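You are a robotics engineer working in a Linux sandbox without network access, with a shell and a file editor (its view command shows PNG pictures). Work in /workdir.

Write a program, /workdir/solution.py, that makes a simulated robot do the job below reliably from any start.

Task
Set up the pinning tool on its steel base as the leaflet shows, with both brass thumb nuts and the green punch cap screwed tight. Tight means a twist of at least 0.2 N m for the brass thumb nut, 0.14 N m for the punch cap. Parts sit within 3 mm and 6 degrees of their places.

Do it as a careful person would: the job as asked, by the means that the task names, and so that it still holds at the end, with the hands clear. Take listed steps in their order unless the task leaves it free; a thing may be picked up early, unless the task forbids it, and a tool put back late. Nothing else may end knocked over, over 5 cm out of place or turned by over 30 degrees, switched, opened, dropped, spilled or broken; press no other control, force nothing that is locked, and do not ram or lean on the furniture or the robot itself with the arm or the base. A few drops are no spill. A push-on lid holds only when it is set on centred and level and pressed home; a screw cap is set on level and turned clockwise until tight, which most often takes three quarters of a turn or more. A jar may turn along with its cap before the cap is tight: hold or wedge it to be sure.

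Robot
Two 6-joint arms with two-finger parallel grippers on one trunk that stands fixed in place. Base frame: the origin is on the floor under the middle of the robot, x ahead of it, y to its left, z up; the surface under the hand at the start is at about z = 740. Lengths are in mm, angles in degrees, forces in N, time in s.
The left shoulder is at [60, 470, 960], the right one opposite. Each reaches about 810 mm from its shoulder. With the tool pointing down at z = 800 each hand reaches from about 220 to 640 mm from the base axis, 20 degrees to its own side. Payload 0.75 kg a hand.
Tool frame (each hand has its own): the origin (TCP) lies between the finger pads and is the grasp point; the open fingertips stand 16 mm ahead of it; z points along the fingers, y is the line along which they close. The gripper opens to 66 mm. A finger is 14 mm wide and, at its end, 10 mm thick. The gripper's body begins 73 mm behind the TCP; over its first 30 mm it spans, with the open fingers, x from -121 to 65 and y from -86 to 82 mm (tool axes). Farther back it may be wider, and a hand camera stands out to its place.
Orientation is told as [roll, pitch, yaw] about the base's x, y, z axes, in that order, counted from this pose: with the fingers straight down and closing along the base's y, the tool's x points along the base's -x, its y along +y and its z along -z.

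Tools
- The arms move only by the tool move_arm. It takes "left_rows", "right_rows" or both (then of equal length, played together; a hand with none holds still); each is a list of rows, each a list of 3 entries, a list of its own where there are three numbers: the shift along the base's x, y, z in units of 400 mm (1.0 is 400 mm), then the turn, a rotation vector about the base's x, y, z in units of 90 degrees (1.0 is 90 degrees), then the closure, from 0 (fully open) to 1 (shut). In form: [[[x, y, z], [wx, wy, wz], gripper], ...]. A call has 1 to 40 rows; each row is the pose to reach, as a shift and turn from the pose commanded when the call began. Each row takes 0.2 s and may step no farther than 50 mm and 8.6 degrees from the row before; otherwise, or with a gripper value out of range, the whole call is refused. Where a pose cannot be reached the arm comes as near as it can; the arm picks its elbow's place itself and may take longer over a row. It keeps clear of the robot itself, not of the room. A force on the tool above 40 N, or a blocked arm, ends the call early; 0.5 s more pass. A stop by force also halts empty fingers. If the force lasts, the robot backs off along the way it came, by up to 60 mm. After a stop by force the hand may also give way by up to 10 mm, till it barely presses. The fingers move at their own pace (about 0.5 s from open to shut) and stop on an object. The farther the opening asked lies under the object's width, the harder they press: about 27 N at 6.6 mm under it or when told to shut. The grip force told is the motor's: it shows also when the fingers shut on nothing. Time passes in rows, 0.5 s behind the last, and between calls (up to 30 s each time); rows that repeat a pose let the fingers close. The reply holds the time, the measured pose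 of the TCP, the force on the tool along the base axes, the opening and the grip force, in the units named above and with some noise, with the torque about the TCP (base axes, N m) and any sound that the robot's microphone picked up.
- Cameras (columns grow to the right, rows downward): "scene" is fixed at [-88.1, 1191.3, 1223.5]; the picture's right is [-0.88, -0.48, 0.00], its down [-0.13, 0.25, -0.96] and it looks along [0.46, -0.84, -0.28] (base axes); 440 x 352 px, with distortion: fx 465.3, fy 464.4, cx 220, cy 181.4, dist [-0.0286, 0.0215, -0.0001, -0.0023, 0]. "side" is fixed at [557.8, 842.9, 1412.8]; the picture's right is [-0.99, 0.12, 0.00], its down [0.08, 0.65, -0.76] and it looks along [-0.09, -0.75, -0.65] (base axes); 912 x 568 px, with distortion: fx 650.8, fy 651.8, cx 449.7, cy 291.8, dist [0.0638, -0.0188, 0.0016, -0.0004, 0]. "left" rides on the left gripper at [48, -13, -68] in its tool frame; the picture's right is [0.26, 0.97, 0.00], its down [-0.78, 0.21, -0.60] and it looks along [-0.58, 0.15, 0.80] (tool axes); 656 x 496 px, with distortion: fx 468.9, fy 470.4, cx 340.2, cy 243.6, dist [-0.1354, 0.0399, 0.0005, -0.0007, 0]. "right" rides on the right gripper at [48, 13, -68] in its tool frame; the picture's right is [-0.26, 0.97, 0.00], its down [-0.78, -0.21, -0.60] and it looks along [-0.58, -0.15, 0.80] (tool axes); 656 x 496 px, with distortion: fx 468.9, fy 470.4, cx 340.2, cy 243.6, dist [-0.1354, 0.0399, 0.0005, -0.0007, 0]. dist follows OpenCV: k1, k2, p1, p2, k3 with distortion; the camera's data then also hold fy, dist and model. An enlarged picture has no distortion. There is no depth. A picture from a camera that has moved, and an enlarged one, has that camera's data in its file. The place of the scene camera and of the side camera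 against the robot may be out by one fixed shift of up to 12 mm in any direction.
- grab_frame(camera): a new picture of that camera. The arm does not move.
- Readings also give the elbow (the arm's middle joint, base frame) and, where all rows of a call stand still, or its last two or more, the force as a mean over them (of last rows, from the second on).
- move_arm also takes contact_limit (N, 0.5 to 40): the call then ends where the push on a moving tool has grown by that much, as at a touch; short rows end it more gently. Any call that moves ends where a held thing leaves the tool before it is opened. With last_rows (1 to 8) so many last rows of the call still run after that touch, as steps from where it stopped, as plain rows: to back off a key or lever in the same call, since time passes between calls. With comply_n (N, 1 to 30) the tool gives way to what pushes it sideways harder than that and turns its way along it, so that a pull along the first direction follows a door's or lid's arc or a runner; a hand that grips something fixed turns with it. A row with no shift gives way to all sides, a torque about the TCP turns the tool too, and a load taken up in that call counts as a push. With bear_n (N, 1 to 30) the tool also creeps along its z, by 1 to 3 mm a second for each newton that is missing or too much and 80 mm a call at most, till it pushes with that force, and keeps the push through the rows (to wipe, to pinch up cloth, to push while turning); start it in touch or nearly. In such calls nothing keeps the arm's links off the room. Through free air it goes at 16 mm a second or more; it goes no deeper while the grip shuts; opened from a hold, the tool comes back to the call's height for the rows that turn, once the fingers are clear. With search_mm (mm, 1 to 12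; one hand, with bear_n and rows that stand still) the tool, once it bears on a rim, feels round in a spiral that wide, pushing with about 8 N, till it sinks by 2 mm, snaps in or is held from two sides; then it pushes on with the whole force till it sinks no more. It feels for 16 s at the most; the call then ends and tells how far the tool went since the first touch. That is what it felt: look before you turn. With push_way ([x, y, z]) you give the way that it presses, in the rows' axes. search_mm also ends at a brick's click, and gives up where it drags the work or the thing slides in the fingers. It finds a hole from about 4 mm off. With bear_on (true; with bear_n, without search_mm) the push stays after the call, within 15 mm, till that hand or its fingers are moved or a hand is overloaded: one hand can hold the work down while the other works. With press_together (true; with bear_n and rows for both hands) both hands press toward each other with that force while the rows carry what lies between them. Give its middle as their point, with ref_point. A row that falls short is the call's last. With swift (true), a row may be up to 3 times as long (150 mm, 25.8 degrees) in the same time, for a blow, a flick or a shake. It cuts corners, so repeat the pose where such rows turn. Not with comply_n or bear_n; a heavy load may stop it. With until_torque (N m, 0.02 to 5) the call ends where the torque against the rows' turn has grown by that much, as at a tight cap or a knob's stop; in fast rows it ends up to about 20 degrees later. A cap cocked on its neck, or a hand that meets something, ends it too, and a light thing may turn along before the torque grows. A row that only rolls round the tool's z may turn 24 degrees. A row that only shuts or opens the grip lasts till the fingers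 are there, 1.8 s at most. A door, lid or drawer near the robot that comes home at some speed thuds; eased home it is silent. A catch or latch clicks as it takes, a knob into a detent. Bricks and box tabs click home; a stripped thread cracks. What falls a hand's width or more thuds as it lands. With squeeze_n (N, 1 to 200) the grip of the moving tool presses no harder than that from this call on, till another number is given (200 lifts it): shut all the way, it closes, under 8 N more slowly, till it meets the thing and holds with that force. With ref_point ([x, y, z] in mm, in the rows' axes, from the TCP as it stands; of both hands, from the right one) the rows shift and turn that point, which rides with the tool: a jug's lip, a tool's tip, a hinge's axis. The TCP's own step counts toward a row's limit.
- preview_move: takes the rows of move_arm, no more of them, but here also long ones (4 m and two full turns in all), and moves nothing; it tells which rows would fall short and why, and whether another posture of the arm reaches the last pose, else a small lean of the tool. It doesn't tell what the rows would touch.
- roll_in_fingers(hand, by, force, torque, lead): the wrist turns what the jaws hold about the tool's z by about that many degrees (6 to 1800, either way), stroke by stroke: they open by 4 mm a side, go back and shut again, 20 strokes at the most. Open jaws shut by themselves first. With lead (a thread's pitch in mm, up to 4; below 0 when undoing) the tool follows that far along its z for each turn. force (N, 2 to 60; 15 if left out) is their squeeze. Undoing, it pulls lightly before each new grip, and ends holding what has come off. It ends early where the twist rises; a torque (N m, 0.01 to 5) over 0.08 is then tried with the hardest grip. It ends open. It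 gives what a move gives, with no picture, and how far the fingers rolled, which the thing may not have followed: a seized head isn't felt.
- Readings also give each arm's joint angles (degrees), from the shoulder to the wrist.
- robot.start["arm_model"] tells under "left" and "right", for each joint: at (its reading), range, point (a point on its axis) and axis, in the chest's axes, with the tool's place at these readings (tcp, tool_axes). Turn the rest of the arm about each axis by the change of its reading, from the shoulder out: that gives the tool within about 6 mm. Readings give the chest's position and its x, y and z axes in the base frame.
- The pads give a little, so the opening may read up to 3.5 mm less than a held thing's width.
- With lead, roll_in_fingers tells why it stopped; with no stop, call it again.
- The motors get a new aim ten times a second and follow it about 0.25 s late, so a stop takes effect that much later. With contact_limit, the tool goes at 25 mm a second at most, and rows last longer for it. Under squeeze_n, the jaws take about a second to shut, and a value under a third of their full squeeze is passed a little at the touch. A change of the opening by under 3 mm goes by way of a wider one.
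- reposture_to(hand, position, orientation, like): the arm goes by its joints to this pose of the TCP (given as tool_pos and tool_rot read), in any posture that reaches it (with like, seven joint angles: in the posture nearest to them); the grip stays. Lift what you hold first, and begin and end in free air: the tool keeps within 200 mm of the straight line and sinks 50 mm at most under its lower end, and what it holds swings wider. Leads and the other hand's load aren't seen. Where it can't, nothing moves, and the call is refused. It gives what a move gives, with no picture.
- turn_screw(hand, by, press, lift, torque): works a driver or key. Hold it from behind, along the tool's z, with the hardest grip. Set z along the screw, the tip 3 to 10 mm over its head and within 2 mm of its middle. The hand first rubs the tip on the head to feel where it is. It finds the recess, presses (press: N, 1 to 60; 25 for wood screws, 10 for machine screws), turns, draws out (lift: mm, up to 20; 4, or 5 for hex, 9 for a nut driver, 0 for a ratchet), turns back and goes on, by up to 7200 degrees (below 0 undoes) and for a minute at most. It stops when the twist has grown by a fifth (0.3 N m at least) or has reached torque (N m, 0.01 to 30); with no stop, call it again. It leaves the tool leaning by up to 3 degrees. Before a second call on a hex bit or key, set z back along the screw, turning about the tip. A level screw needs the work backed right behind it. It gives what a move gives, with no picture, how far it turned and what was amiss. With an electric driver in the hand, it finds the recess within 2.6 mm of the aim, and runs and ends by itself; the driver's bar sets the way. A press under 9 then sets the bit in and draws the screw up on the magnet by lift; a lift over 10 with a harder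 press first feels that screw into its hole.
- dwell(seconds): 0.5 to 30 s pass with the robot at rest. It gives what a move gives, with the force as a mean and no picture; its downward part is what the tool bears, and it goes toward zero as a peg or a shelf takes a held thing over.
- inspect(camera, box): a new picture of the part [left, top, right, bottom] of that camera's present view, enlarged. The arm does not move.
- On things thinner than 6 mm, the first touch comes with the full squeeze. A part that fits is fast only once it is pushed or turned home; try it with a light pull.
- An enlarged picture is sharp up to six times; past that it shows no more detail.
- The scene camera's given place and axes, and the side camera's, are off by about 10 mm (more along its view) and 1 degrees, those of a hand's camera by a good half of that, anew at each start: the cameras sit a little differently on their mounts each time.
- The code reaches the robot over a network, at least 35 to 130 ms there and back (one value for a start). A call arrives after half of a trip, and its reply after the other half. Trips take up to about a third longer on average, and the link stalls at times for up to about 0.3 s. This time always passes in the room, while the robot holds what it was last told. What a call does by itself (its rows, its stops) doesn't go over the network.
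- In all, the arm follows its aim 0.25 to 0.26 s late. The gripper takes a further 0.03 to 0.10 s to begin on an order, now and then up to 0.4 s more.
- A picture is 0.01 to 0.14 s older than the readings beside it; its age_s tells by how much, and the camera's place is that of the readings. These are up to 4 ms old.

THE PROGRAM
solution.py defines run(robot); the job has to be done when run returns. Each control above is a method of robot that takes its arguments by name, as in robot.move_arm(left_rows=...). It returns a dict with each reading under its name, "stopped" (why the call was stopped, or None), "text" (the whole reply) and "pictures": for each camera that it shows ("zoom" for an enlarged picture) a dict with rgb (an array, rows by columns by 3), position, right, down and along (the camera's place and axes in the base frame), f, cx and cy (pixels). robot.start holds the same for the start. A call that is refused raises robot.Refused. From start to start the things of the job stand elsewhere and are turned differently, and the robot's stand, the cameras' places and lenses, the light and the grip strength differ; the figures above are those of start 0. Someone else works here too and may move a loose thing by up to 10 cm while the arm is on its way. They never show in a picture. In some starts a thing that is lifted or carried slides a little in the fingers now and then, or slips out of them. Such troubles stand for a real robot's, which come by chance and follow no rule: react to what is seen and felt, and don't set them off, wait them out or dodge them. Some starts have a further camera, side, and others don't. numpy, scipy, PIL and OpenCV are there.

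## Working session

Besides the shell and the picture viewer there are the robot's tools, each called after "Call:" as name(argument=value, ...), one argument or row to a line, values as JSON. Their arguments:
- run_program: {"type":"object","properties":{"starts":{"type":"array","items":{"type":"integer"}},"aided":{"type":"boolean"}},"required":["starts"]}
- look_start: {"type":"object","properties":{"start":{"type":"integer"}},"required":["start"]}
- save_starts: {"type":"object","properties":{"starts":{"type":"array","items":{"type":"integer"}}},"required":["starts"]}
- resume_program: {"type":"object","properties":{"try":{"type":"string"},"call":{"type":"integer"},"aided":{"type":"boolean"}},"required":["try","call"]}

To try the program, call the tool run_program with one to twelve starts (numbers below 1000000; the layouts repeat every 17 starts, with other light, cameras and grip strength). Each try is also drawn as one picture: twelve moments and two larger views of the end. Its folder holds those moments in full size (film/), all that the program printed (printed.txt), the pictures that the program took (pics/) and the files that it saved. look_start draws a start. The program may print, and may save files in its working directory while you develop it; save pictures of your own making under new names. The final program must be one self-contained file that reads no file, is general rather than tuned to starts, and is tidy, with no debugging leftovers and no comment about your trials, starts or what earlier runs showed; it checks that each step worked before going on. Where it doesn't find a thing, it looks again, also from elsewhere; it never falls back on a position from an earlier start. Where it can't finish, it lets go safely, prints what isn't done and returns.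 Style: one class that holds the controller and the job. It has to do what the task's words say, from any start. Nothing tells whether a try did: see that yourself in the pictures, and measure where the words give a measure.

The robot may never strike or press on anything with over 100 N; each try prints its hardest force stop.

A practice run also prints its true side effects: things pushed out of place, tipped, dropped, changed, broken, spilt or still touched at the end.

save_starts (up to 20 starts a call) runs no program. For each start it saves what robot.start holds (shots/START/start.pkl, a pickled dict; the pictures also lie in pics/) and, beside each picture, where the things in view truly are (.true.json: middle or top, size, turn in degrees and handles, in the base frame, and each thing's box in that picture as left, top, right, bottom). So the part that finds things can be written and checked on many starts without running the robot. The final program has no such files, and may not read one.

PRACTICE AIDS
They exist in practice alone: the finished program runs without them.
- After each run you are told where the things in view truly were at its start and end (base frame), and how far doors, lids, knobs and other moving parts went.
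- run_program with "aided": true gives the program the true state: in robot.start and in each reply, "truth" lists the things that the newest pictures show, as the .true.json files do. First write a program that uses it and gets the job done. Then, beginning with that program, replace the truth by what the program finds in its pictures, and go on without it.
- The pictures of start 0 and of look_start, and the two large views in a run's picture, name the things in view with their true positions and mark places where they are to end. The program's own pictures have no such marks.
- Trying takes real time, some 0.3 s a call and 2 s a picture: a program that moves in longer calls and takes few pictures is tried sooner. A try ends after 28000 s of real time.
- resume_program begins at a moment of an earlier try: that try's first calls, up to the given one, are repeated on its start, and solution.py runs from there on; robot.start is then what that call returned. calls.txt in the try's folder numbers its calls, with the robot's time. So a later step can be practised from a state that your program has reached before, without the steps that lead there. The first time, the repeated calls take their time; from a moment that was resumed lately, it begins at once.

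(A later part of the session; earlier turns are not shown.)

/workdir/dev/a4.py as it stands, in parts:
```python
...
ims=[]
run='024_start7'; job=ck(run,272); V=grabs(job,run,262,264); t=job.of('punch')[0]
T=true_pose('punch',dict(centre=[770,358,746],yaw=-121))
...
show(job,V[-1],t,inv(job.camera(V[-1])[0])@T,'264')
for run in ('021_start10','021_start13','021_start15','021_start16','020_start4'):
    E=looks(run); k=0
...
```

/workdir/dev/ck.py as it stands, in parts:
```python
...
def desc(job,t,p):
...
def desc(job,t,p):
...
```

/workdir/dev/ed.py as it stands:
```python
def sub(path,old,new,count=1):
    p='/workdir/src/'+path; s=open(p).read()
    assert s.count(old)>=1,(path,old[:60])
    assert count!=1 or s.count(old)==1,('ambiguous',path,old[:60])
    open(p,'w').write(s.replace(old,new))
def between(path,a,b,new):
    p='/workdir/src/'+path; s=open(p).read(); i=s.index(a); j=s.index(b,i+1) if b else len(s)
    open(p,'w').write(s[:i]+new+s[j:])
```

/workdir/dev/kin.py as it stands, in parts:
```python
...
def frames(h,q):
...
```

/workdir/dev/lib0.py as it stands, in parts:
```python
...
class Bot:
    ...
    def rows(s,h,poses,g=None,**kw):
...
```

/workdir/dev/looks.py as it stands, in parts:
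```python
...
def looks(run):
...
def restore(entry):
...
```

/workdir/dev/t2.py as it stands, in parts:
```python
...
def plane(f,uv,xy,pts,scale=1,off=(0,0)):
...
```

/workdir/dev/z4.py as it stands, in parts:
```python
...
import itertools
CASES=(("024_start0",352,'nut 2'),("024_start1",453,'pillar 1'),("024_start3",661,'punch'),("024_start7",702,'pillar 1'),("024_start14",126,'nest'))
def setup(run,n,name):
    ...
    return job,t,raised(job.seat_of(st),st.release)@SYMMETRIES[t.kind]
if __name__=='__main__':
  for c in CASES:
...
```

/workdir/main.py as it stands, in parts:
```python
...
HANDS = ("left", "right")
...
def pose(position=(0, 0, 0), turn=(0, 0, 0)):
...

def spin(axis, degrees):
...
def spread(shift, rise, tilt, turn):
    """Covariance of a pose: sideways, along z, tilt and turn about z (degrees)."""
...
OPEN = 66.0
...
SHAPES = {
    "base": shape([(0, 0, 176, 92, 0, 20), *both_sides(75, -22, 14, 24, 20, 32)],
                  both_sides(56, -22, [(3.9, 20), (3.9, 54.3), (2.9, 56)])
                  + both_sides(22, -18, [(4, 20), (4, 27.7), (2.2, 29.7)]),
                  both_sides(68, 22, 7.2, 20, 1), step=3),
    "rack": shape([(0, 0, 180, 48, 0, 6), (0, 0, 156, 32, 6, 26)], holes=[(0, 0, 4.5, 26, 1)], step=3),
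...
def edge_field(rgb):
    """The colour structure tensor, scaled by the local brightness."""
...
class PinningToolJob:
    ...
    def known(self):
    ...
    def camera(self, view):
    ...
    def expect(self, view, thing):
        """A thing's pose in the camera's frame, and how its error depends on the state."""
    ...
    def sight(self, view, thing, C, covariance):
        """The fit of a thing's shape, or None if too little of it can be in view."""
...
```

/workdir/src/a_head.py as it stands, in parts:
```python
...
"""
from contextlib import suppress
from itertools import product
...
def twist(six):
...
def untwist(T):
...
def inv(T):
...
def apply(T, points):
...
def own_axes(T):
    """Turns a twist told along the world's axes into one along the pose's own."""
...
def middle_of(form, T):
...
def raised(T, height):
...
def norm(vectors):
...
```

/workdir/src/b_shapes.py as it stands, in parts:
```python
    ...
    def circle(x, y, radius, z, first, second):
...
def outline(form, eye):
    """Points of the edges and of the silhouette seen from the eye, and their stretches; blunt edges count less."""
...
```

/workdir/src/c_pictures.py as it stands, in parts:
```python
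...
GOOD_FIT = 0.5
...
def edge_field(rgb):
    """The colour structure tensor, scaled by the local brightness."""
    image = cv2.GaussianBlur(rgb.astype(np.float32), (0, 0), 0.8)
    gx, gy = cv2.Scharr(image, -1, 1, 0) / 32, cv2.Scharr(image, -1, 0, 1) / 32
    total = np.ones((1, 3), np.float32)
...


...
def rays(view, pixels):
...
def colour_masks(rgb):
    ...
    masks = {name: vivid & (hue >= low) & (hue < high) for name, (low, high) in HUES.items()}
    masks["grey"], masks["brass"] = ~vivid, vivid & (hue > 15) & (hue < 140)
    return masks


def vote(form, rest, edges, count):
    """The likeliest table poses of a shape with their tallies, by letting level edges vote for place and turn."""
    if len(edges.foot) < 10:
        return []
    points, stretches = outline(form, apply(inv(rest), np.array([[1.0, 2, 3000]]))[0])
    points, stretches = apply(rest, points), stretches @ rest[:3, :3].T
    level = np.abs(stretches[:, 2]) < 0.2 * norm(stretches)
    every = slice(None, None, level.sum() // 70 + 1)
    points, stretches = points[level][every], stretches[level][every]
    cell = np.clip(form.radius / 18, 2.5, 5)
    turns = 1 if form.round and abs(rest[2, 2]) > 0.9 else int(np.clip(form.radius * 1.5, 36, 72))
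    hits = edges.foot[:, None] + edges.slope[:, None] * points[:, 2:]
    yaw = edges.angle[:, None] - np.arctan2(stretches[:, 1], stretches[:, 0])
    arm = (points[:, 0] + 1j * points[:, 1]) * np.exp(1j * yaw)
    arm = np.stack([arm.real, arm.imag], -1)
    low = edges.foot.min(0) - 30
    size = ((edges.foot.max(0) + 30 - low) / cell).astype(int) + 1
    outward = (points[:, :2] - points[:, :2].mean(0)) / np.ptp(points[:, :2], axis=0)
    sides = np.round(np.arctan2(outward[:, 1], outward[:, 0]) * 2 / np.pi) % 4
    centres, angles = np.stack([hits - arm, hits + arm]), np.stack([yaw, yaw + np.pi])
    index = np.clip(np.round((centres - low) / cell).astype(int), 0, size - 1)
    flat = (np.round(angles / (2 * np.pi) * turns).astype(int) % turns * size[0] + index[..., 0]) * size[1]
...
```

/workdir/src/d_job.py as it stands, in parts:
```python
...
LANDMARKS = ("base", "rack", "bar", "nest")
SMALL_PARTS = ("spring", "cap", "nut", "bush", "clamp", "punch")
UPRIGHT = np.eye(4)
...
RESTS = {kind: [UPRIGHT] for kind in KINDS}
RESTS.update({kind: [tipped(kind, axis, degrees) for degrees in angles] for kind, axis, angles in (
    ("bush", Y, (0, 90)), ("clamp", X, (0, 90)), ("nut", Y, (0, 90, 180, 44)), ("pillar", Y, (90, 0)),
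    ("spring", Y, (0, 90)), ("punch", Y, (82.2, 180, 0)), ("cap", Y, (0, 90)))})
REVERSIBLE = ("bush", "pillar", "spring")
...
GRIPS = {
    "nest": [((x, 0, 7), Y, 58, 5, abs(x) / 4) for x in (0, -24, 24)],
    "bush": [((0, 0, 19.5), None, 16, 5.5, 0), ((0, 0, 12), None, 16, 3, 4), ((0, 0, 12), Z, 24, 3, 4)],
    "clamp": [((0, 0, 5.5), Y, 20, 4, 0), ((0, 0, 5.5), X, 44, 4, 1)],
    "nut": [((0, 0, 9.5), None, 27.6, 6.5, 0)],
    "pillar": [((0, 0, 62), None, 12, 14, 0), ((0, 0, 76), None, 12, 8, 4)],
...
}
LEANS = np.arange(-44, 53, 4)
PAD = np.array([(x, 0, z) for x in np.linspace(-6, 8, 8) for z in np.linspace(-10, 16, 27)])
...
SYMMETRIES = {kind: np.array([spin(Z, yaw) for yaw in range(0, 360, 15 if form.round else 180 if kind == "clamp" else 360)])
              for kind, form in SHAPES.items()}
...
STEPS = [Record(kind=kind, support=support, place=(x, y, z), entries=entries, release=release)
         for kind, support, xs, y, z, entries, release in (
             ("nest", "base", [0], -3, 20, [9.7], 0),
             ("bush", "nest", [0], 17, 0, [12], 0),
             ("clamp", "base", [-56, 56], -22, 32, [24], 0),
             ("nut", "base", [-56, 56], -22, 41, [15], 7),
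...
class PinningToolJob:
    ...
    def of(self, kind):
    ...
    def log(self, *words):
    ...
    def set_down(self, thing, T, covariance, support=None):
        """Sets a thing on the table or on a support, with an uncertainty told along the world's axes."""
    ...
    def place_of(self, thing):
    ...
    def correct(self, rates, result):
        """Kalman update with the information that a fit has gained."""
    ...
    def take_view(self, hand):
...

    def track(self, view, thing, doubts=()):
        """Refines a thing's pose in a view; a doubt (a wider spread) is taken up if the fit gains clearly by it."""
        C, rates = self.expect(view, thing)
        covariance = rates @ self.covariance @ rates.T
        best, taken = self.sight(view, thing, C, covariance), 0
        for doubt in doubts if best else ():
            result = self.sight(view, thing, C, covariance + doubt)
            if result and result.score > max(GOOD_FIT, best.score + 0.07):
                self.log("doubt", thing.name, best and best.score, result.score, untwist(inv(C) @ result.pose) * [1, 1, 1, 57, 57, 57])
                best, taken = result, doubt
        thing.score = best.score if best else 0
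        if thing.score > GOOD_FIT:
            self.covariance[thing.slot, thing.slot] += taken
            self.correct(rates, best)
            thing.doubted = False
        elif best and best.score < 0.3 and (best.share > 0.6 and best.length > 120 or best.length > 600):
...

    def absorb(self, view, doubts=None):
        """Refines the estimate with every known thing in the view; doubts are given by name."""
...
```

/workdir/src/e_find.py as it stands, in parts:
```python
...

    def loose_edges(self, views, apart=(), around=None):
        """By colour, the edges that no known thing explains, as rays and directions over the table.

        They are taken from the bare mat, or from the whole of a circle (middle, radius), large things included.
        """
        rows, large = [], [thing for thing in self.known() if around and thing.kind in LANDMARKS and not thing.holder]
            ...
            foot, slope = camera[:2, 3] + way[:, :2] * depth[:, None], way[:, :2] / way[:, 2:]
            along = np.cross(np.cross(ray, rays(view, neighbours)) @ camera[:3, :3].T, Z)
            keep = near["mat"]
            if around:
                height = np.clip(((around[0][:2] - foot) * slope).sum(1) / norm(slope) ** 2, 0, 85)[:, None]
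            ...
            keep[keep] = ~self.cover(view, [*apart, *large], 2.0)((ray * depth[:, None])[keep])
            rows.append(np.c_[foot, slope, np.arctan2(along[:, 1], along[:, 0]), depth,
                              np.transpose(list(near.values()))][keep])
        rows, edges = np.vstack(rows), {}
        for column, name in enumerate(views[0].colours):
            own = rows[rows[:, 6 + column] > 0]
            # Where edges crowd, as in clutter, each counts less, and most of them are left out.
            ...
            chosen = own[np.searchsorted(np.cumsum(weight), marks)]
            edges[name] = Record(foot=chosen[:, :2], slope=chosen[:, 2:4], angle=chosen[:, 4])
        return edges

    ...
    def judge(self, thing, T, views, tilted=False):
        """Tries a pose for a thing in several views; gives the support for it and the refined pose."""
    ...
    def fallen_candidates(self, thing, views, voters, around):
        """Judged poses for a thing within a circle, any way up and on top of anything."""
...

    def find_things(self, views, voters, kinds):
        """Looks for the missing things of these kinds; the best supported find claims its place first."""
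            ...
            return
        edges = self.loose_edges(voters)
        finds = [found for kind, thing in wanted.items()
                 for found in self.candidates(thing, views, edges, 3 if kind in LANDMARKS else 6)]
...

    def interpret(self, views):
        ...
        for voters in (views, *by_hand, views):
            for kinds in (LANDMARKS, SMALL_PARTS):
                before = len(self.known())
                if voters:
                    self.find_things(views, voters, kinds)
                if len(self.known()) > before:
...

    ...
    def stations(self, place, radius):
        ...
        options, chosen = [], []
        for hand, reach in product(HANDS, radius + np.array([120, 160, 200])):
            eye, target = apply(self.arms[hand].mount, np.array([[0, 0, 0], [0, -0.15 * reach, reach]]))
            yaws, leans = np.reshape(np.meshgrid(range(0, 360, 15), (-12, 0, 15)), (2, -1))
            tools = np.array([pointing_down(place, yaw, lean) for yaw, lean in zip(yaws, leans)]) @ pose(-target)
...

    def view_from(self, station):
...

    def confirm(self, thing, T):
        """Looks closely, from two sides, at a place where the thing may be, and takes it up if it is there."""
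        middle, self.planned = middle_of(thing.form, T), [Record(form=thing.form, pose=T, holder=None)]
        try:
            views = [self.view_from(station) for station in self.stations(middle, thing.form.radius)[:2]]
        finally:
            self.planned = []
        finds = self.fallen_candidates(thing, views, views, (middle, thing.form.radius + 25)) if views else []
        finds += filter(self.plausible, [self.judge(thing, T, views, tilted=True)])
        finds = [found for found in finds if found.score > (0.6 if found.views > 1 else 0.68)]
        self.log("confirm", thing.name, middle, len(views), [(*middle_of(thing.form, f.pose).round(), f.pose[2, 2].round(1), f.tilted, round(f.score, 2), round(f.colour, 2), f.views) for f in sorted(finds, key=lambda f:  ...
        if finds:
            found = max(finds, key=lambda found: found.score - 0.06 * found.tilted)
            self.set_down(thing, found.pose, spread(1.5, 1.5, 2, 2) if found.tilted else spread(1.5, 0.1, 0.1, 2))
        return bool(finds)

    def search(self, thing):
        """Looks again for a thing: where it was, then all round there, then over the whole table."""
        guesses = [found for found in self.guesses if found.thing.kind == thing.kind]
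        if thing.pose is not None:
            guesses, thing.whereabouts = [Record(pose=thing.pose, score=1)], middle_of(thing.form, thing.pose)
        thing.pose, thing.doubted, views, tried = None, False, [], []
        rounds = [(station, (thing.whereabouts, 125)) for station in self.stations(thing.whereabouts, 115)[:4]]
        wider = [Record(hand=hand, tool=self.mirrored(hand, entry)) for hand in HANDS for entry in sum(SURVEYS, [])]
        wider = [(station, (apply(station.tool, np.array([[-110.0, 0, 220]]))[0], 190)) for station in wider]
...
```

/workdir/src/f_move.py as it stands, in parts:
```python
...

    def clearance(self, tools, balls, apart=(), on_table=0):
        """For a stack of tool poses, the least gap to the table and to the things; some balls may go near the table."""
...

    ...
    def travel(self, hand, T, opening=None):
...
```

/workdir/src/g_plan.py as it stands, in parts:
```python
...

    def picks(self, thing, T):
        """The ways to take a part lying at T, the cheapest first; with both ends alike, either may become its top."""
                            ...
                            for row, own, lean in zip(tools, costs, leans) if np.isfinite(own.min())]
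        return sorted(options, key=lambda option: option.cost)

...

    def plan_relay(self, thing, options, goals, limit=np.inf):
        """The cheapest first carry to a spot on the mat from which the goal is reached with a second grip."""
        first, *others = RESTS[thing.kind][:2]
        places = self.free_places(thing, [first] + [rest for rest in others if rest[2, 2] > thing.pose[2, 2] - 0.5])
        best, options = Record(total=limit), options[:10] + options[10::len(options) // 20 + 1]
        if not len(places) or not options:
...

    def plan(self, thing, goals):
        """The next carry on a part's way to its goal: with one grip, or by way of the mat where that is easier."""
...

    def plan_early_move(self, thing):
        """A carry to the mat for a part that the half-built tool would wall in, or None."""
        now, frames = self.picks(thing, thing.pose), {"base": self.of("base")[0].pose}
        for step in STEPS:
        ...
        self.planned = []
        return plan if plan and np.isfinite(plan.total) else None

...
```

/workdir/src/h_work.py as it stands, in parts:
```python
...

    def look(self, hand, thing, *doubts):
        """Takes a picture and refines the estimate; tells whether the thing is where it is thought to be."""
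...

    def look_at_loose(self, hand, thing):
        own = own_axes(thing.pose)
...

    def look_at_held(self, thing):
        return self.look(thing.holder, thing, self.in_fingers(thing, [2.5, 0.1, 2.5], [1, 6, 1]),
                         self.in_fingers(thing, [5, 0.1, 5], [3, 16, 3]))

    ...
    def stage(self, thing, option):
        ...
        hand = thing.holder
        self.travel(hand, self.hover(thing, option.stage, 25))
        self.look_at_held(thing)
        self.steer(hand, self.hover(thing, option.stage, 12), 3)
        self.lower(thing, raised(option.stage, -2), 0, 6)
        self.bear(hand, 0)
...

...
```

View /tmp/m.png

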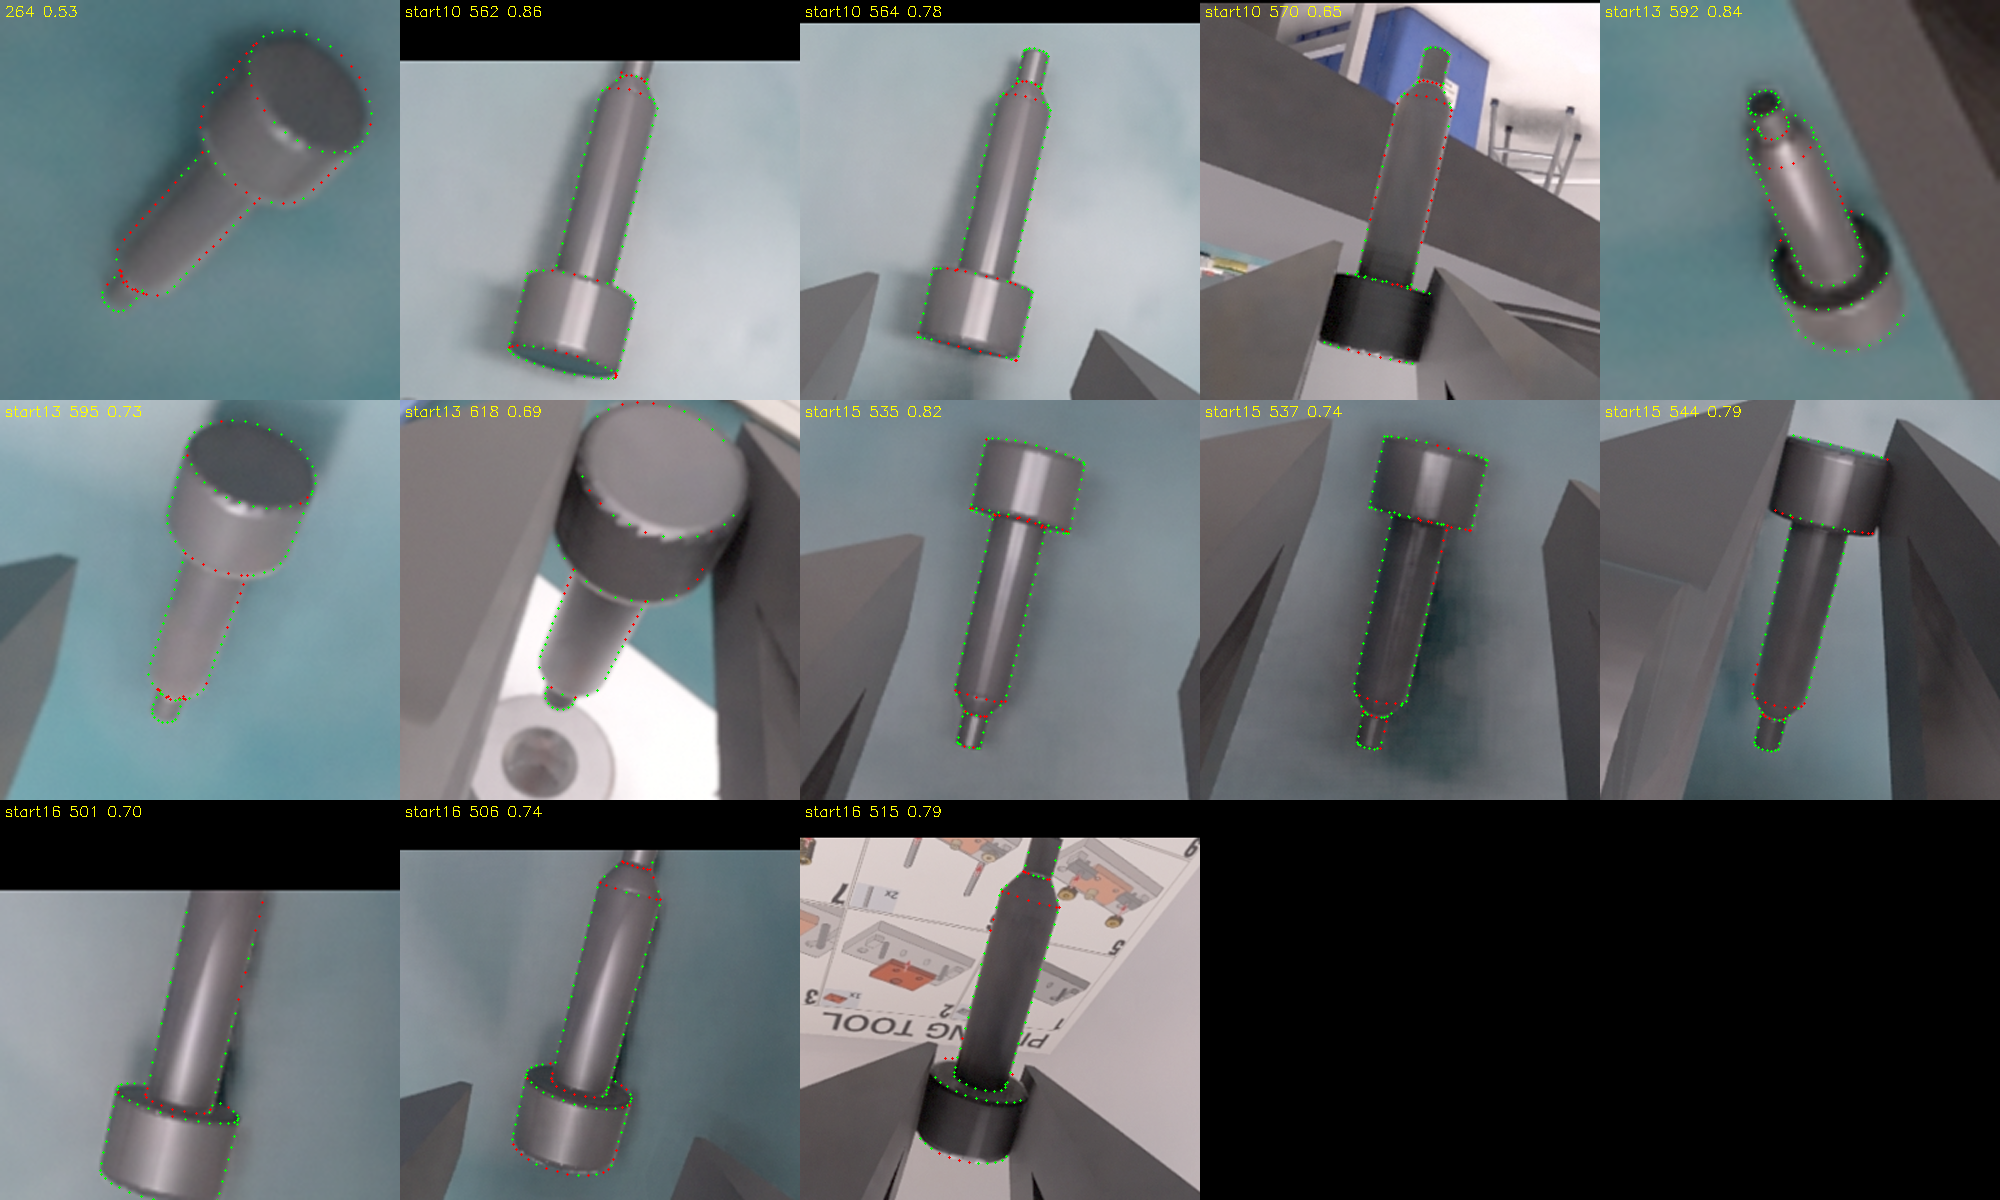

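```bash
cd /workdir/dev; nproc; cat > a5.py <<'E'
from ck import *
from looks import *
import collections,multiprocessing as mp
cv2.setNumThreads(1)
def field(rgb,k,s):
    im=rgb.astype(np.float32); g=im.mean(2,keepdims=True); ch=im-g
    if s: ch=cv2.GaussianBlur(ch,(0,0),s)
    return edge_field(g+k*ch)
K=[(1,0),(1.7,0),(2.5,0),(2.5,.7)]
def work(run):
    rng=np.random.default_rng(0); out=[]
    for e in looks(run)[::2]:
        job,v=restore(e); F=[field(v.rgb,*k) for k in K]
        for t in job.known():
            if t.kind=='leaflet' or t.holder not in(None,v.hand) or (getattr(t,'score',0) or 0)<.45: continue
            C,rates=job.expect(v,t); cov=rates@job.covariance@rates.T+spread(.5,.5,.5,.5); sc=[]
            for f in F:
                v.field=f; r=job.sight(v,t,C,cov); sc.append(r.score if r else np.nan)
            out.append((t.kind,'held' if t.holder else 'true',sc))
            if not t.holder and rng.random()<.7:
                a=rng.uniform(0,6.3); T=pose(rng.uniform(25,70)*np.array([np.cos(a),np.sin(a),0]))@t.pose@spin(Z if t.kind!='punch' else Y,0)
                C=inv(job.camera(v)[0])@T; sc=[]
                for f in F:
                    v.field=f; r=job.sight(v,t,C,cov+spread(3,3,6,6)); sc.append(r.score if r else np.nan)
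                out.append((t.kind,'false',sc))
    return out
if __name__=='__main__':
    runs=['021_start10','021_start13','021_start15','021_start16','021_start12','024_start3','024_start5','024_start14','024_start1','024_start7']
    R=sum(mp.Pool(4).map(work,runs),[])
    D=collections.defaultdict(list)
    for k,w,s in R: D[k,w].append(s)
    for k in KINDS:
        for w,ps in(('true',(5,50)),('held',(5,50)),('false',(50,90,98))):
            if D[k,w]: print(f'{k:7}{w:6}{len(D[k,w]):4}',*[np.nanpercentile(D[k,w],p,axis=0) for p in ps])
E
time python3 a5.py
```

```text
2
rack   true   109 [0.69 0.7  0.7  0.7 ] [0.82 0.83 0.82 0.82]
rack   false   67 [0.47 0.46 0.45 0.45] [0.81 0.8  0.78 0.79] [0.91 0.91 0.91 0.91]
base   true   167 [0.72 0.74 0.77 0.76] [0.89 0.89 0.89 0.89]
base   false  102 [0.17 0.21 0.17 0.17] [0.49 0.48 0.49 0.5 ] [0.74 0.73 0.75 0.75]
nest   true   100 [0.81 0.82 0.79 0.79] [0.93 0.91 0.9  0.89]
nest   held    15 [0.78 0.8  0.8  0.78] [0.85 0.86 0.82 0.82]
nest   false   69 [0.26 0.23 0.24 0.24] [0.46 0.45 0.46 0.45] [0.58 0.59 0.57 0.57]
bush   true    67 [0.75 0.75 0.74 0.72] [0.87 0.87 0.87 0.86]
bush   held     8 [0.85 0.85 0.85 0.85] [0.88 0.9  0.9  0.89]
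bush   false   39 [0.18 0.19 0.17 0.17] [0.44 0.41 0.43 0.41] [0.49 0.5  0.49 0.48]
clamp  true   151 [0.76 0.76 0.77 0.76] [0.87 0.88 0.88 0.88]
clamp  held    18 [0.83 0.84 0.84 0.84] [0.88 0.88 0.88 0.88]
clamp  false   89 [0.21 0.2  0.21 0.21] [0.38 0.42 0.39 0.42] [0.68 0.69 0.69 0.69]
nut    true   164 [0.7  0.7  0.71 0.7 ] [0.8  0.81 0.81 0.81]
nut    held    18 [0.7  0.72 0.71 0.71] [0.76 0.77 0.77 0.76]
nut    false  111 [0.12 0.13 0.13 0.13] [0.29 0.29 0.27 0.3 ] [0.51 0.46 0.5  0.46]
pillar true    93 [0.64 0.67 0.68 0.67] [0.76 0.77 0.78 0.77]
pillar held    15 [0.72 0.74 0.74 0.74] [0.79 0.8  0.8  0.8 ]
pillar false   57 [0.26 0.26 0.25 0.27] [0.49 0.51 0.53 0.51] [0.61 0.64 0.65 0.64]
spring true    94 [0.71 0.74 0.73 0.73] [0.86 0.86 0.85 0.85]
spring held    12 [0.72 0.74 0.73 0.73] [0.82 0.82 0.8  0.8 ]
spring false   61 [0.22 0.24 0.24 0.24] [0.55 0.52 0.52 0.53] [0.63 0.61 0.6  0.64]
bar    true    76 [0.67 0.69 0.71 0.7 ] [0.78 0.81 0.81 0.81]
bar    held     9 [0.63 0.64 0.65 0.65] [0.74 0.74 0.75 0.74]
bar    false   46 [0.33 0.31 0.32 0.32] [0.55 0.57 0.55 0.56] [0.72 0.75 0.73 0.74]
punch  true    56 [0.53 0.54 0.58 0.57] [0.73 0.75 0.76 0.76]
punch  held     5 [0.67 0.68 0.69 0.68] [0.73 0.73 0.74 0.74]
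punch  false   37 [0.16 0.23 0.22 0.21] [0.31 0.31 0.31 0.32] [0.35 0.33 0.33 0.36]
cap    true    46 [0.59 0.63 0.66 0.65] [0.72 0.74 0.74 0.74]
cap    held     8 [0.62 0.66 0.7  0.69] [0.68 0.71 0.73 0.73]
cap    false   29 [0.16 0.15 0.16 0.15] [0.25 0.24 0.23 0.23] [0.29 0.29 0.27 0.27]
real	8m8.934s
user	15m35.913s
sys	0m14.933s
```

```bash
cd /workdir/dev; cat > e1.py <<'E'
from ed import *
sub('c_pictures.py','''    """The colour structure tensor, scaled by the local brightness."""
    image = cv2.GaussianBlur(rgb.astype(np.float32), (0, 0), 0.8)
''','''    """The colour structure tensor, scaled by the local brightness; differences of hue count double."""
    image = cv2.GaussianBlur(cv2.transform(rgb.astype(np.float32), 2 * np.eye(3) - 1 / 3), (0, 0), 0.8)
''')
sub('c_pictures.py','''    masks["grey"], masks["brass"] = ~vivid, vivid & (hue > 15) & (hue < 140)
    return masks
''','''    masks["grey"], masks["brass"] = ~vivid, vivid & (hue > 15) & (hue < 140)
    patches = cv2.morphologyEx(np.uint8(~masks["mat"]), cv2.MORPH_OPEN, np.ones((5, 5)))
    _, labels, boxes, _ = cv2.connectedComponentsWithStats(patches)
    masks["island"] = (boxes[:, 2:4].max(1) < 140)[labels]
    return masks
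''')
between('c_pictures.py','def vote(','    low = edges.foot.min(0)','''def vote(form, rest, edges, count):
    """The likeliest table poses of a shape with their tallies, by letting edges vote for place and turn."""
    if len(edges.foot) < 10:
        return []
    points, stretches = outline(form, apply(inv(rest), np.array([[1.0, 2, 3000]]))[0])
    points, stretches = apply(rest, points), stretches @ rest[:3, :3].T
    rise = stretches[:, 2] / (norm(stretches[:, :2]) + 1e-9)
    gentle = np.flatnonzero(np.abs(rise) < 0.75)
    points, stretches, rise = (array[gentle[::len(gentle) // 70 + 1]] for array in (points, stretches, rise))
    cell = np.clip(form.radius / 18, 2.5, 5)
    turns = 1 if form.round and abs(rest[2, 2]) > 0.9 else int(np.clip(form.radius * 1.5, 36, 72))
    # Each edge spans a plane with the camera; two turns of the shape lay a given stretch into that plane.
    swing = np.arccos(np.clip(-edges.steep[:, None] * rise, -1, 1))
    angles = edges.angle[:, None] - np.arctan2(stretches[:, 1], stretches[:, 0]) + np.array([swing, -swing])
    arm = (points[:, 0] + 1j * points[:, 1]) * np.exp(1j * angles)
    centres = edges.foot[:, None] + edges.slope[:, None] * points[:, 2:] - np.stack([arm.real, arm.imag], -1)
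''')
sub('c_pictures.py','''    centres, angles = np.stack([hits - arm, hits + arm]), np.stack([yaw, yaw + np.pi])
''','')
sub('d_job.py','("pillar", Y, (90, 0)),','("pillar", Y, (90, 0, 72, 55)),')
sub('e_find.py','def loose_edges(self, views, apart=(), around=None):','def loose_edges(self, views, apart=(), around=None, ground="mat"):')
sub('e_find.py','''        They are taken from the bare mat, or from the whole of a circle (middle, radius), large things included.
''','''        They are taken from near the mat or from the islands in it, or else from the whole of a circle
        (middle, radius), large things included.
''')
sub('e_find.py','''            along = np.cross(np.cross(ray, rays(view, neighbours)) @ camera[:3, :3].T, Z)
            keep = near["mat"]
''','''            normal = np.cross(ray, rays(view, neighbours)) @ camera[:3, :3].T
            keep = near[ground]
''')
sub('e_find.py','''            rows.append(np.c_[foot, slope, np.arctan2(along[:, 1], along[:, 0]), depth,
                              np.transpose(list(near.values()))][keep])
''','''            rows.append(np.c_[foot, slope, np.arctan2(normal[:, 1], normal[:, 0]), depth,
                              normal[:, 2] / norm(normal[:, :2]), np.transpose(list(near.values()))][keep])
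''')
sub('e_find.py','own = rows[rows[:, 6 + column] > 0]','own = rows[rows[:, 7 + column] > 0]')
sub('e_find.py','angle=chosen[:, 4])','angle=chosen[:, 4], steep=chosen[:, 6])')
sub('e_find.py','def find_things(self, views, voters, kinds):','def find_things(self, views, voters, kinds, ground):')
sub('e_find.py','edges = self.loose_edges(voters)\n','edges = self.loose_edges(voters, ground=ground)\n')
sub('e_find.py','''            for kinds in (LANDMARKS, SMALL_PARTS):
''','''            for kinds, ground in ((LANDMARKS, "mat"), (SMALL_PARTS, "island"), (SMALL_PARTS, "mat")):
''')
sub('e_find.py','self.find_things(views, voters, kinds)','self.find_things(views, voters, kinds, ground)')
sub('e_find.py','radius + np.array([120, 160, 200])','radius + np.array([120, 160, 200, 250])')
sub('e_find.py','(-12, 0, 15)','(-12, 0, 15, 28)')
between('e_find.py','    def confirm(','    def search(','''    def confirm(self, thing, T):
        """Looks closely, from two sides or three, at a place where the thing may be, and takes it up if it is there."""
        middle, radius, views = middle_of(thing.form, T), thing.form.radius + 25, []
        stand_in = [Record(form=thing.form, pose=T, holder=None)]
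        with self.counting_on(stand_in):
            stations = self.stations(middle, thing.form.radius)[:3]
        for station in stations:
            with self.counting_on(stand_in):
                views.append(self.view_from(station))
            if len(views) < min(2, len(stations)):
                continue
            finds = self.fallen_candidates(thing, views, views, (middle, radius))
            finds += filter(self.plausible, [self.judge(thing, T, views, tilted=True)])
            finds = [found for found in finds if norm(middle_of(thing.form, found.pose) - middle) < radius + 10]
            self.log("confirm", thing.name, middle, len(views), [(*middle_of(thing.form, f.pose).round(), f.pose[2, 2].round(1), f.tilted, round(f.score, 2), round(f.colour, 2), f.views) for f in sorted(finds, key=lambda f: -f.score)[:3]])
            if not finds:
                break
            found = max(finds, key=lambda found: found.score - 0.06 * found.tilted - 0.12 / found.views)
            if found.score > 0.5 + 0.2 / found.views and (found.views > 1 or station is stations[-1]):
                self.set_down(thing, found.pose, spread(1.5, 1.5, 2, 2) if found.tilted else spread(1.5, 0.1, 0.1, 2))
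                return True
        return False

''')
sub('a_head.py','from contextlib import suppress','from contextlib import contextmanager, suppress')
sub('f_move.py','''    def clearance(self''','''    @contextmanager
    def counting_on(self, obstacles):
        """For a while, keeps clear also of things that may be there or are yet to come."""
        self.planned = obstacles
        try:
            yield
        finally:
            self.planned = []

    def clearance(self''')
between('g_plan.py','        now, frames = self.picks','        return plan if plan and','''        now, frames, coming = self.picks(thing, thing.pose), {"base": self.of("base")[0].pose}, []
        for step in STEPS:
            frames[step.kind] = frames[step.support] @ pose(step.place)
            if step.kind == thing.kind:
                break
            coming.append(Record(form=SHAPES[step.kind], pose=frames[step.kind], holder=None))
        with self.counting_on(coming):
            later, plan = self.picks(thing, thing.pose), None
            if now and (not later or later[0].cost > now[0].cost + 7):
                plan = self.plan_relay(thing, now, raised(frames[step.kind], step.release) @ SYMMETRIES[step.kind])
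''')
# slides in the fingers
between('d_job.py','    def track(','        thing.score = best.score if best else 0','''    def track(self, view, thing, doubts=()):
        """Refines a thing's pose in a view; a doubt (a shift, a wider spread) is taken up if the fit gains by it."""
        C, rates = self.expect(view, thing)
        covariance = rates @ self.covariance @ rates.T
        best, taken = self.sight(view, thing, C, covariance), (np.zeros(6), 0)
        for shift, doubt in doubts if best else ():
            result = self.sight(view, thing, C @ twist(shift), covariance + doubt)
            if result and result.score > max(GOOD_FIT, best.score + 0.07) and result.length > 0.6 * best.length:
                self.log("doubt", thing.name, best and best.score, result.score, untwist(inv(C) @ result.pose) * [1, 1, 1, 57, 57, 57])
                best, taken = result, (shift, doubt)
''')
sub('d_job.py','''            self.covariance[thing.slot, thing.slot] += taken
            self.correct(rates, best)
''','''            thing.pose = thing.pose @ twist(taken[0])
            self.covariance[thing.slot, thing.slot] += taken[1]
            self.correct(rates, best)
''')
between('h_work.py','    def look(self','    def look_at_loose','''    def look(self, hand, thing, *doubts, slides=()):
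        """Takes a picture and refines the estimate; tells whether the thing is where it is thought to be."""
        sinking = -own_axes(self.place_of(thing))[:, 2]
        doubts = [(0 * sinking, doubt) for doubt in doubts] + [(slide * sinking, doubts[0]) for slide in slides]
        self.absorb(self.take_view(hand), {thing.name: doubts})
        self.log("look", {other.name: round(other.score, 2) for other in self.known() if other.score})
        return thing.score > GOOD_FIT

''')
sub('h_work.py','''                         self.in_fingers(thing, [5, 0.1, 5], [3, 16, 3]))''','''                         self.in_fingers(thing, [5, 0.1, 5], [3, 16, 3]),
                         slides=np.arange(6, min(thing.form.radius, 25), 6))''')
sub('h_work.py','''        self.travel(hand, self.hover(thing, option.stage, 25))
        self.look_at_held(thing)
        self.steer(hand, self.hover(thing, option.stage, 12), 3)
''','''        self.travel(hand, self.hover(thing, option.stage, 28))
        self.steer(hand, self.hover(thing, option.stage, 12 if self.look_at_held(thing) else 28), 3)
''')
E
python3 e1.py; cd ..; python3 dev/build.py; cat dev/z4.py dev/y1.py; cat dev/u9.py | head -30
```

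```text
from ck import *
import itertools
CASES=(("024_start0",352,'nut 2'),("024_start1",453,'pillar 1'),("024_start3",661,'punch'),("024_start7",702,'pillar 1'),("024_start14",126,'nest'))
def setup(run,n,name):
    job=ck(run,n); t=[t for t in job.things if t.name==name][0]
    st=[s for s in STEPS if not any(x.placed is s for x in job.things) and s.kind==t.kind][0]
    return job,t,raised(job.seat_of(st),st.release)@SYMMETRIES[t.kind]
if __name__=='__main__':
  for c in CASES:
    job,t,goals=setup(*c); print(c,middle_of(t.form,t.pose).round(),t.pose[:3,2],'picks',len(job.picks(t,t.pose)))
    for o in job.known():
        if o is not t and norm(middle_of(o.form,o.pose)-middle_of(t.form,t.pose))<o.form.radius+130:
            p,o.pose=o.pose,None; P=job.picks(t,t.pose); o.pose=p
            if P: print('    without',o.name,o.placed is not None,len(P),desc(job,t,P[0]))
    keep=job.things; job.things=[t]; P=job.picks(t,t.pose); print('    alone',len(P),P and desc(job,t,P[0])); job.things=keep
# random drops: is there a plan?
from u8 import mkjob
from ck import *
rng=np.random.default_rng(int(sys.argv[1]))
def chain_plan(job,t,goals):
    out=[]
    for _ in range(5):
        p=job.plan(t,goals); out.append(desc(job,t,p))
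        if not np.isfinite(p.total) or p.stage is None: break
        t.pose=p.stage
    return ' '.join(out)
for s in map(int,sys.argv[2:]):
    job=mkjob(s); t0=time.time(); print('layout',s,end=': ')
    for t in job.things[3:]:
        p=job.plan_early_move(t)
        if p: print('EARLY',t.name,desc(job,t,p),end='; '); t.pose=p.stage
    print()
    for st in STEPS:
        kind=st.kind; goal=job.of(st.support)[0].pose@pose(st.place); goals=raised(goal,st.release)@SYMMETRIES[kind]
        th=[t for t in job.of(kind) if not t.placed]; P=[job.plan_carry(t,t.pose,goals) for t in th]; t=th[np.argmin([p.total for p in P])]
        home=t.pose; normal=chain_plan(job,t,goals)
        if 'X' in normal: print('   NORMAL FAILS',kind,normal)
        rests=[r for r in RESTS[kind] if r[2,2]<.9]
        if rests and kind!='clamp':
            while True:
                rest=rests[rng.integers(len(rests))]
                T=pose([*(home[:2,3]+rng.normal(0,40 if kind=='pillar' else 22,2)),740])@spin(Z,rng.uniform(0,360))@rest
                b=part_balls(t.form); b[:,3]=0; b=np.vstack([b,[0,0,0,-100]])
                if job.clearance(T[None],b,[t],len(b)-1)[0]>1: break
            t.pose=T; r=chain_plan(job,t,goals); print('  ','FAIL' if 'X' in r else 'ok',kind,T[:2,3].round(),'t%d'%round(np.degrees(np.arccos(T[2,2]))),r,flush=True)
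        t.pose=goal; t.placed=True
    print('  ',round(time.time()-t0),'s')
from u8 import *
for s,kind,i in((0,'nut',0),(0,'nut',1),(0,'punch',0),(7,'nest',0),(7,'nut',0),(7,'nut',1),(7,'cap',0),(14,'nest',0),(15,'punch',0)):
    job=mkjob(s); t=job.of(kind)[i]; P=job.picks(t,t.pose)
    print(s,kind,t.pose[:2,3],len(job.free_spots(t)),[f"{p.hand[0]}{np.degrees(np.arccos(-(t.pose@p.grip)[2,2])):.0f}:{p.cost:.0f}" for p in P[:6]])
    if not P:
        for f in job.grip_families(kind,t.pose):
            for h in HANDS:
                q=job.joints_for(h,f.tools); ok=np.degrees(q[:,2])>12
                if ok.any():
                    g=job.clearance(f.tools,hand_balls(h,f.opening),[t],12); k=np.argmax(np.where(ok,np.minimum(g,5)+q[:,2],-99)); print('   ',h,f.lean,np.degrees(q[k]).round(),g[k].round(1))
```

```bash
cd /workdir/dev; cat > e2.py <<'E'
from ed import *
sub('d_job.py','''        best, taken = self.sight(view, thing, C, covariance), (np.zeros(6), 0)
        for shift, doubt in doubts if best else ():
            result = self.sight(view, thing, C @ twist(shift), covariance + doubt)
            if result and result.score > max(GOOD_FIT, best.score + 0.07) and result.length > 0.6 * best.length:
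''','''        best = plain = self.sight(view, thing, C, covariance)
        taken = (np.zeros(6), 0)
        for shift, doubt in doubts if plain else ():
            result = self.sight(view, thing, C @ twist(shift), covariance + doubt)
            needed = max(GOOD_FIT, plain.score + 0.07, best.score + 0.03)
            if result and result.score > needed and result.length > 0.6 * plain.length:
''')
sub('d_job.py','''LEANS = np.arange''','''SPARE_GRIPS = {
    "nest": [((x, 0, 7), Y, 58, 5, 12) for x in (-35, 35)],
    "clamp": [((x, 0, 5.5), Y, 20, 4, 8) for x in (-15, 15)] + [((x, 0, 4.5), Z, 9, 6, 8) for x in (-14, 14)],
    "pillar": [((0, 0, z), None, 12, 4, 8) for z in (42.5, 52, 81)],
    "spring": [((0, 0, 20), None, 21.8, 3, 8), ((0, 0, 20), Z, 40, 3, 10)],
    "bar": [((x, 0, 8), Y, 44, 6, 14) for x in (-25, 25)],
    "punch": [((0, 0, z), None, 7.9, 3, 8) for z in (14, 24)] + [((0, 0, 22), Z, 44, 3, 12)],
    "cap": [((0, 0, 30), None, 14.4, 3, 8)],
}
LEANS = np.arange''')
between('g_plan.py','    def picks(','        return sorted(options, key=lambda option: option.cost)','''    def picks(self, thing, T, cramped=False):
        """The ways to take a part lying at T, the cheapest first; with both ends alike, either may become its top."""
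        options, flips = [], [UPRIGHT]
        if thing.kind in REVERSIBLE and T[2, 2] < 0.5:
            flips.append(pose(2 * thing.form.middle) @ spin(Y, 180))
        grips = GRIPS[thing.kind] + SPARE_GRIPS.get(thing.kind, []) * cramped
        for flip, (point, axis, width, dip, penalty) in product(flips, grips):
            tools, leans = self.grip_poses(thing.kind, T @ flip, point, axis, dip)
            opening = min(width + (7 if cramped else 14), OPEN)
            for hand in HANDS:
                costs = self.pose_costs(hand, tools, opening, thing, standoff=True)
                options += [Record(hand=hand, flip=flip, grip=inv(T @ flip) @ row[own.argmin()], point=np.array(point),
                                   axis=axis, width=width, opening=opening, cost=own.min() + penalty + (lean / 18) ** 2)
                            for row, own, lean in zip(tools, costs, leans) if np.isfinite(own.min())]
''')
between('g_plan.py','    def plan_relay(','        best, options = Record(total=limit)','''    def plan_relay(self, thing, options, goals, limit=np.inf):
        """The cheapest first carry to a spot on the mat from which the goal is reached with a second grip."""
        first, *others = RESTS[thing.kind][:2]
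        places = self.free_places(thing, [first] + [rest for rest in others if rest[2, 2] > thing.pose[2, 2] - 0.5])
''')
between('g_plan.py','    def plan(self','    def plan_early_move','''    def plan_shift(self, thing, options):
        """The cheapest carry that takes a part, much as it lies, to an easier spot on the mat."""
        best = Record(total=np.inf)
        for option in options[:10] + options[10::len(options) // 20 + 1]:
            upward = (thing.pose @ option.flip)[2, :3]
            rest = max(RESTS[thing.kind][:3], key=lambda rest: (SYMMETRIES[thing.kind][:, :3, :3] @ rest[2, :3] @ upward).max())
            stages = (self.free_places(thing, [rest])[:144, None] @ SYMMETRIES[thing.kind]).reshape(-1, 4, 4)
            costs = option.cost + self.goal_costs(thing, option, stages) + np.linspace(0, 5, len(stages))
            if len(stages) and costs.min() < best.total:
                best = Record(**{**vars(option), "total": costs.min(), "stage": stages[costs.argmin()]})
        return best

    def plan(self, thing, goals):
        """The next carry on a part's way to its goal: with one grip, or by way of the mat where that is easier."""
        best, options = self.plan_carry(thing, thing.pose, goals), self.picks(thing, thing.pose)
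        if best.total > 15:
            best = min(best, self.plan_relay(thing, options, goals, best.total - 7), key=lambda entry: entry.total)
        if not np.isfinite(best.total):
            homes = self.free_places(thing, RESTS[thing.kind][:1])[::3]
            best = self.plan_relay(thing, options, (homes[:, None] @ SYMMETRIES[thing.kind]).reshape(-1, 4, 4))
        if not np.isfinite(best.total):
            best = self.plan_shift(thing, options or self.picks(thing, thing.pose, cramped=True))
        return best

''')
E
python3 e2.py; cd ..; python3 dev/build.py; cd dev; cat > z5.py <<'E'
from z4 import *
for c in CASES:
    job,t,goals=setup(*c); out=[]; t0=time.time()
    print(c,middle_of(t.form,t.pose).round(),t.pose[:3,2],'picks',len(job.picks(t,t.pose)),len(job.picks(t,t.pose,True)))
    for _ in range(5):
        p=job.plan(t,goals); out.append(desc(job,t,p))
        if not np.isfinite(p.total) or p.stage is None: break
        t.pose=p.stage
    print('   ',out,round(time.time()-t0))
E
time python3 z5.py
```

```text
('024_start0', 352, 'nut 2') [698. 340. 748.] [ 0.  0. -1.] picks 2 2
    ['l20:6/7>[420 -40]t180', 'l44:12/24>[ 376 -153]t90', 'r24:3/11'] 4
('024_start1', 453, 'pillar 1') [419. 215. 745.] [-0.89 -0.45 -0.  ] picks 0 0
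    ['X'] 2
('024_start3', 661, 'punch') [307. 123. 745.] [-0.03  0.99  0.13] picks 0 0
    ['X'] 2
('024_start7', 702, 'pillar 1') [546. 197. 743.] [ 0.88  0.48 -0.  ] picks 0 0
    ['X'] 2
('024_start14', 126, 'nest') [598.  -7. 746.] [-0. -0.  1.] picks 0 0
    ['X'] 1
real	0m11.456s
user	0m11.088s
sys	0m0.432s
```

```bash
cd /workdir/dev; cat > z6.py <<'E'
from z4 import *
ims=[]
for c in CASES[1:]:
    job,t,goals=setup(*c); m=middle_of(t.form,t.pose); print(c,m.round())
    for o in job.known():
        if o is not t and norm(middle_of(o.form,o.pose)-m)<o.form.radius+130:
            p,o.pose=o.pose,None; P=job.picks(t,t.pose,True); o.pose=p
            if P: print('    without',o.name,o.placed is not None,len(P),desc(job,t,P[0]))
    keep=job.things; job.things=[t]; P=job.picks(t,t.pose,True); print('    alone',len(P),[desc(job,t,p) for p in P[:5]]); job.things=keep
    im=np.full((500,500,3),255,np.uint8)
    for o in job.known():
        for p in apply(o.pose,np.vstack([o.form.edges[:,:3],o.form.flanks[:,[0,1,3]]])): cv2.circle(im,(int(250-(p[1]-m[1])*1.6),int(250-(p[0]-m[0])*1.6)),1,(0,0,255) if o is t else (int(min(255,max(0,(p[2]-740)*3))),100,0),-1)
    ims.append(im)
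cv2.imwrite('/tmp/m.png',np.hstack(ims))
E
python3 z6.py
```

```text
('024_start1', 453, 'pillar 1') [419. 215. 745.]
    without base False 22 l32:13/0
    alone 496 ['l0:0/0', 'l0:0/0', 'l4:0/0', 'l4:0/0', 'l4:0/0']
('024_start3', 661, 'punch') [307. 123. 745.]
    without base False 22 l16:3/0
    alone 212 ['l0:0/0', 'l4:0/0', 'l4:0/0', 'l8:0/0', 'l8:1/0']
('024_start7', 702, 'pillar 1') [546. 197. 743.]
    without spring 2 False 55 l4:3/0
    alone 332 ['l4:1/0', 'lnan:1/0', 'l8:1/0', 'l4:1/0', 'lnan:1/0']
('024_start14', 126, 'nest') [598.  -7. 746.]
    without base False 2 l48e:30/0
    alone 2 ['l48e:30/0', 'l52e:31/0']/workdir/dev/ck.py:30: RuntimeWarning: invalid value encountered in arccos
  return f"{p.hand[0]}{np.degrees(np.arccos(-(t.pose@p.flip@p.grip)[2,2])):.0f}{'' if p.axis is None else 'e'}:{p.cost:.0f}/{getattr(p,'total',0):.0f}{'' if getattr(p,'stage',None) is None else '>'+str(p.stage[:2,3].astype(int))+'t%d'%round(np.degrees(np.arccos(np.clip(p.stage[2,2],-1,1))))}"
```

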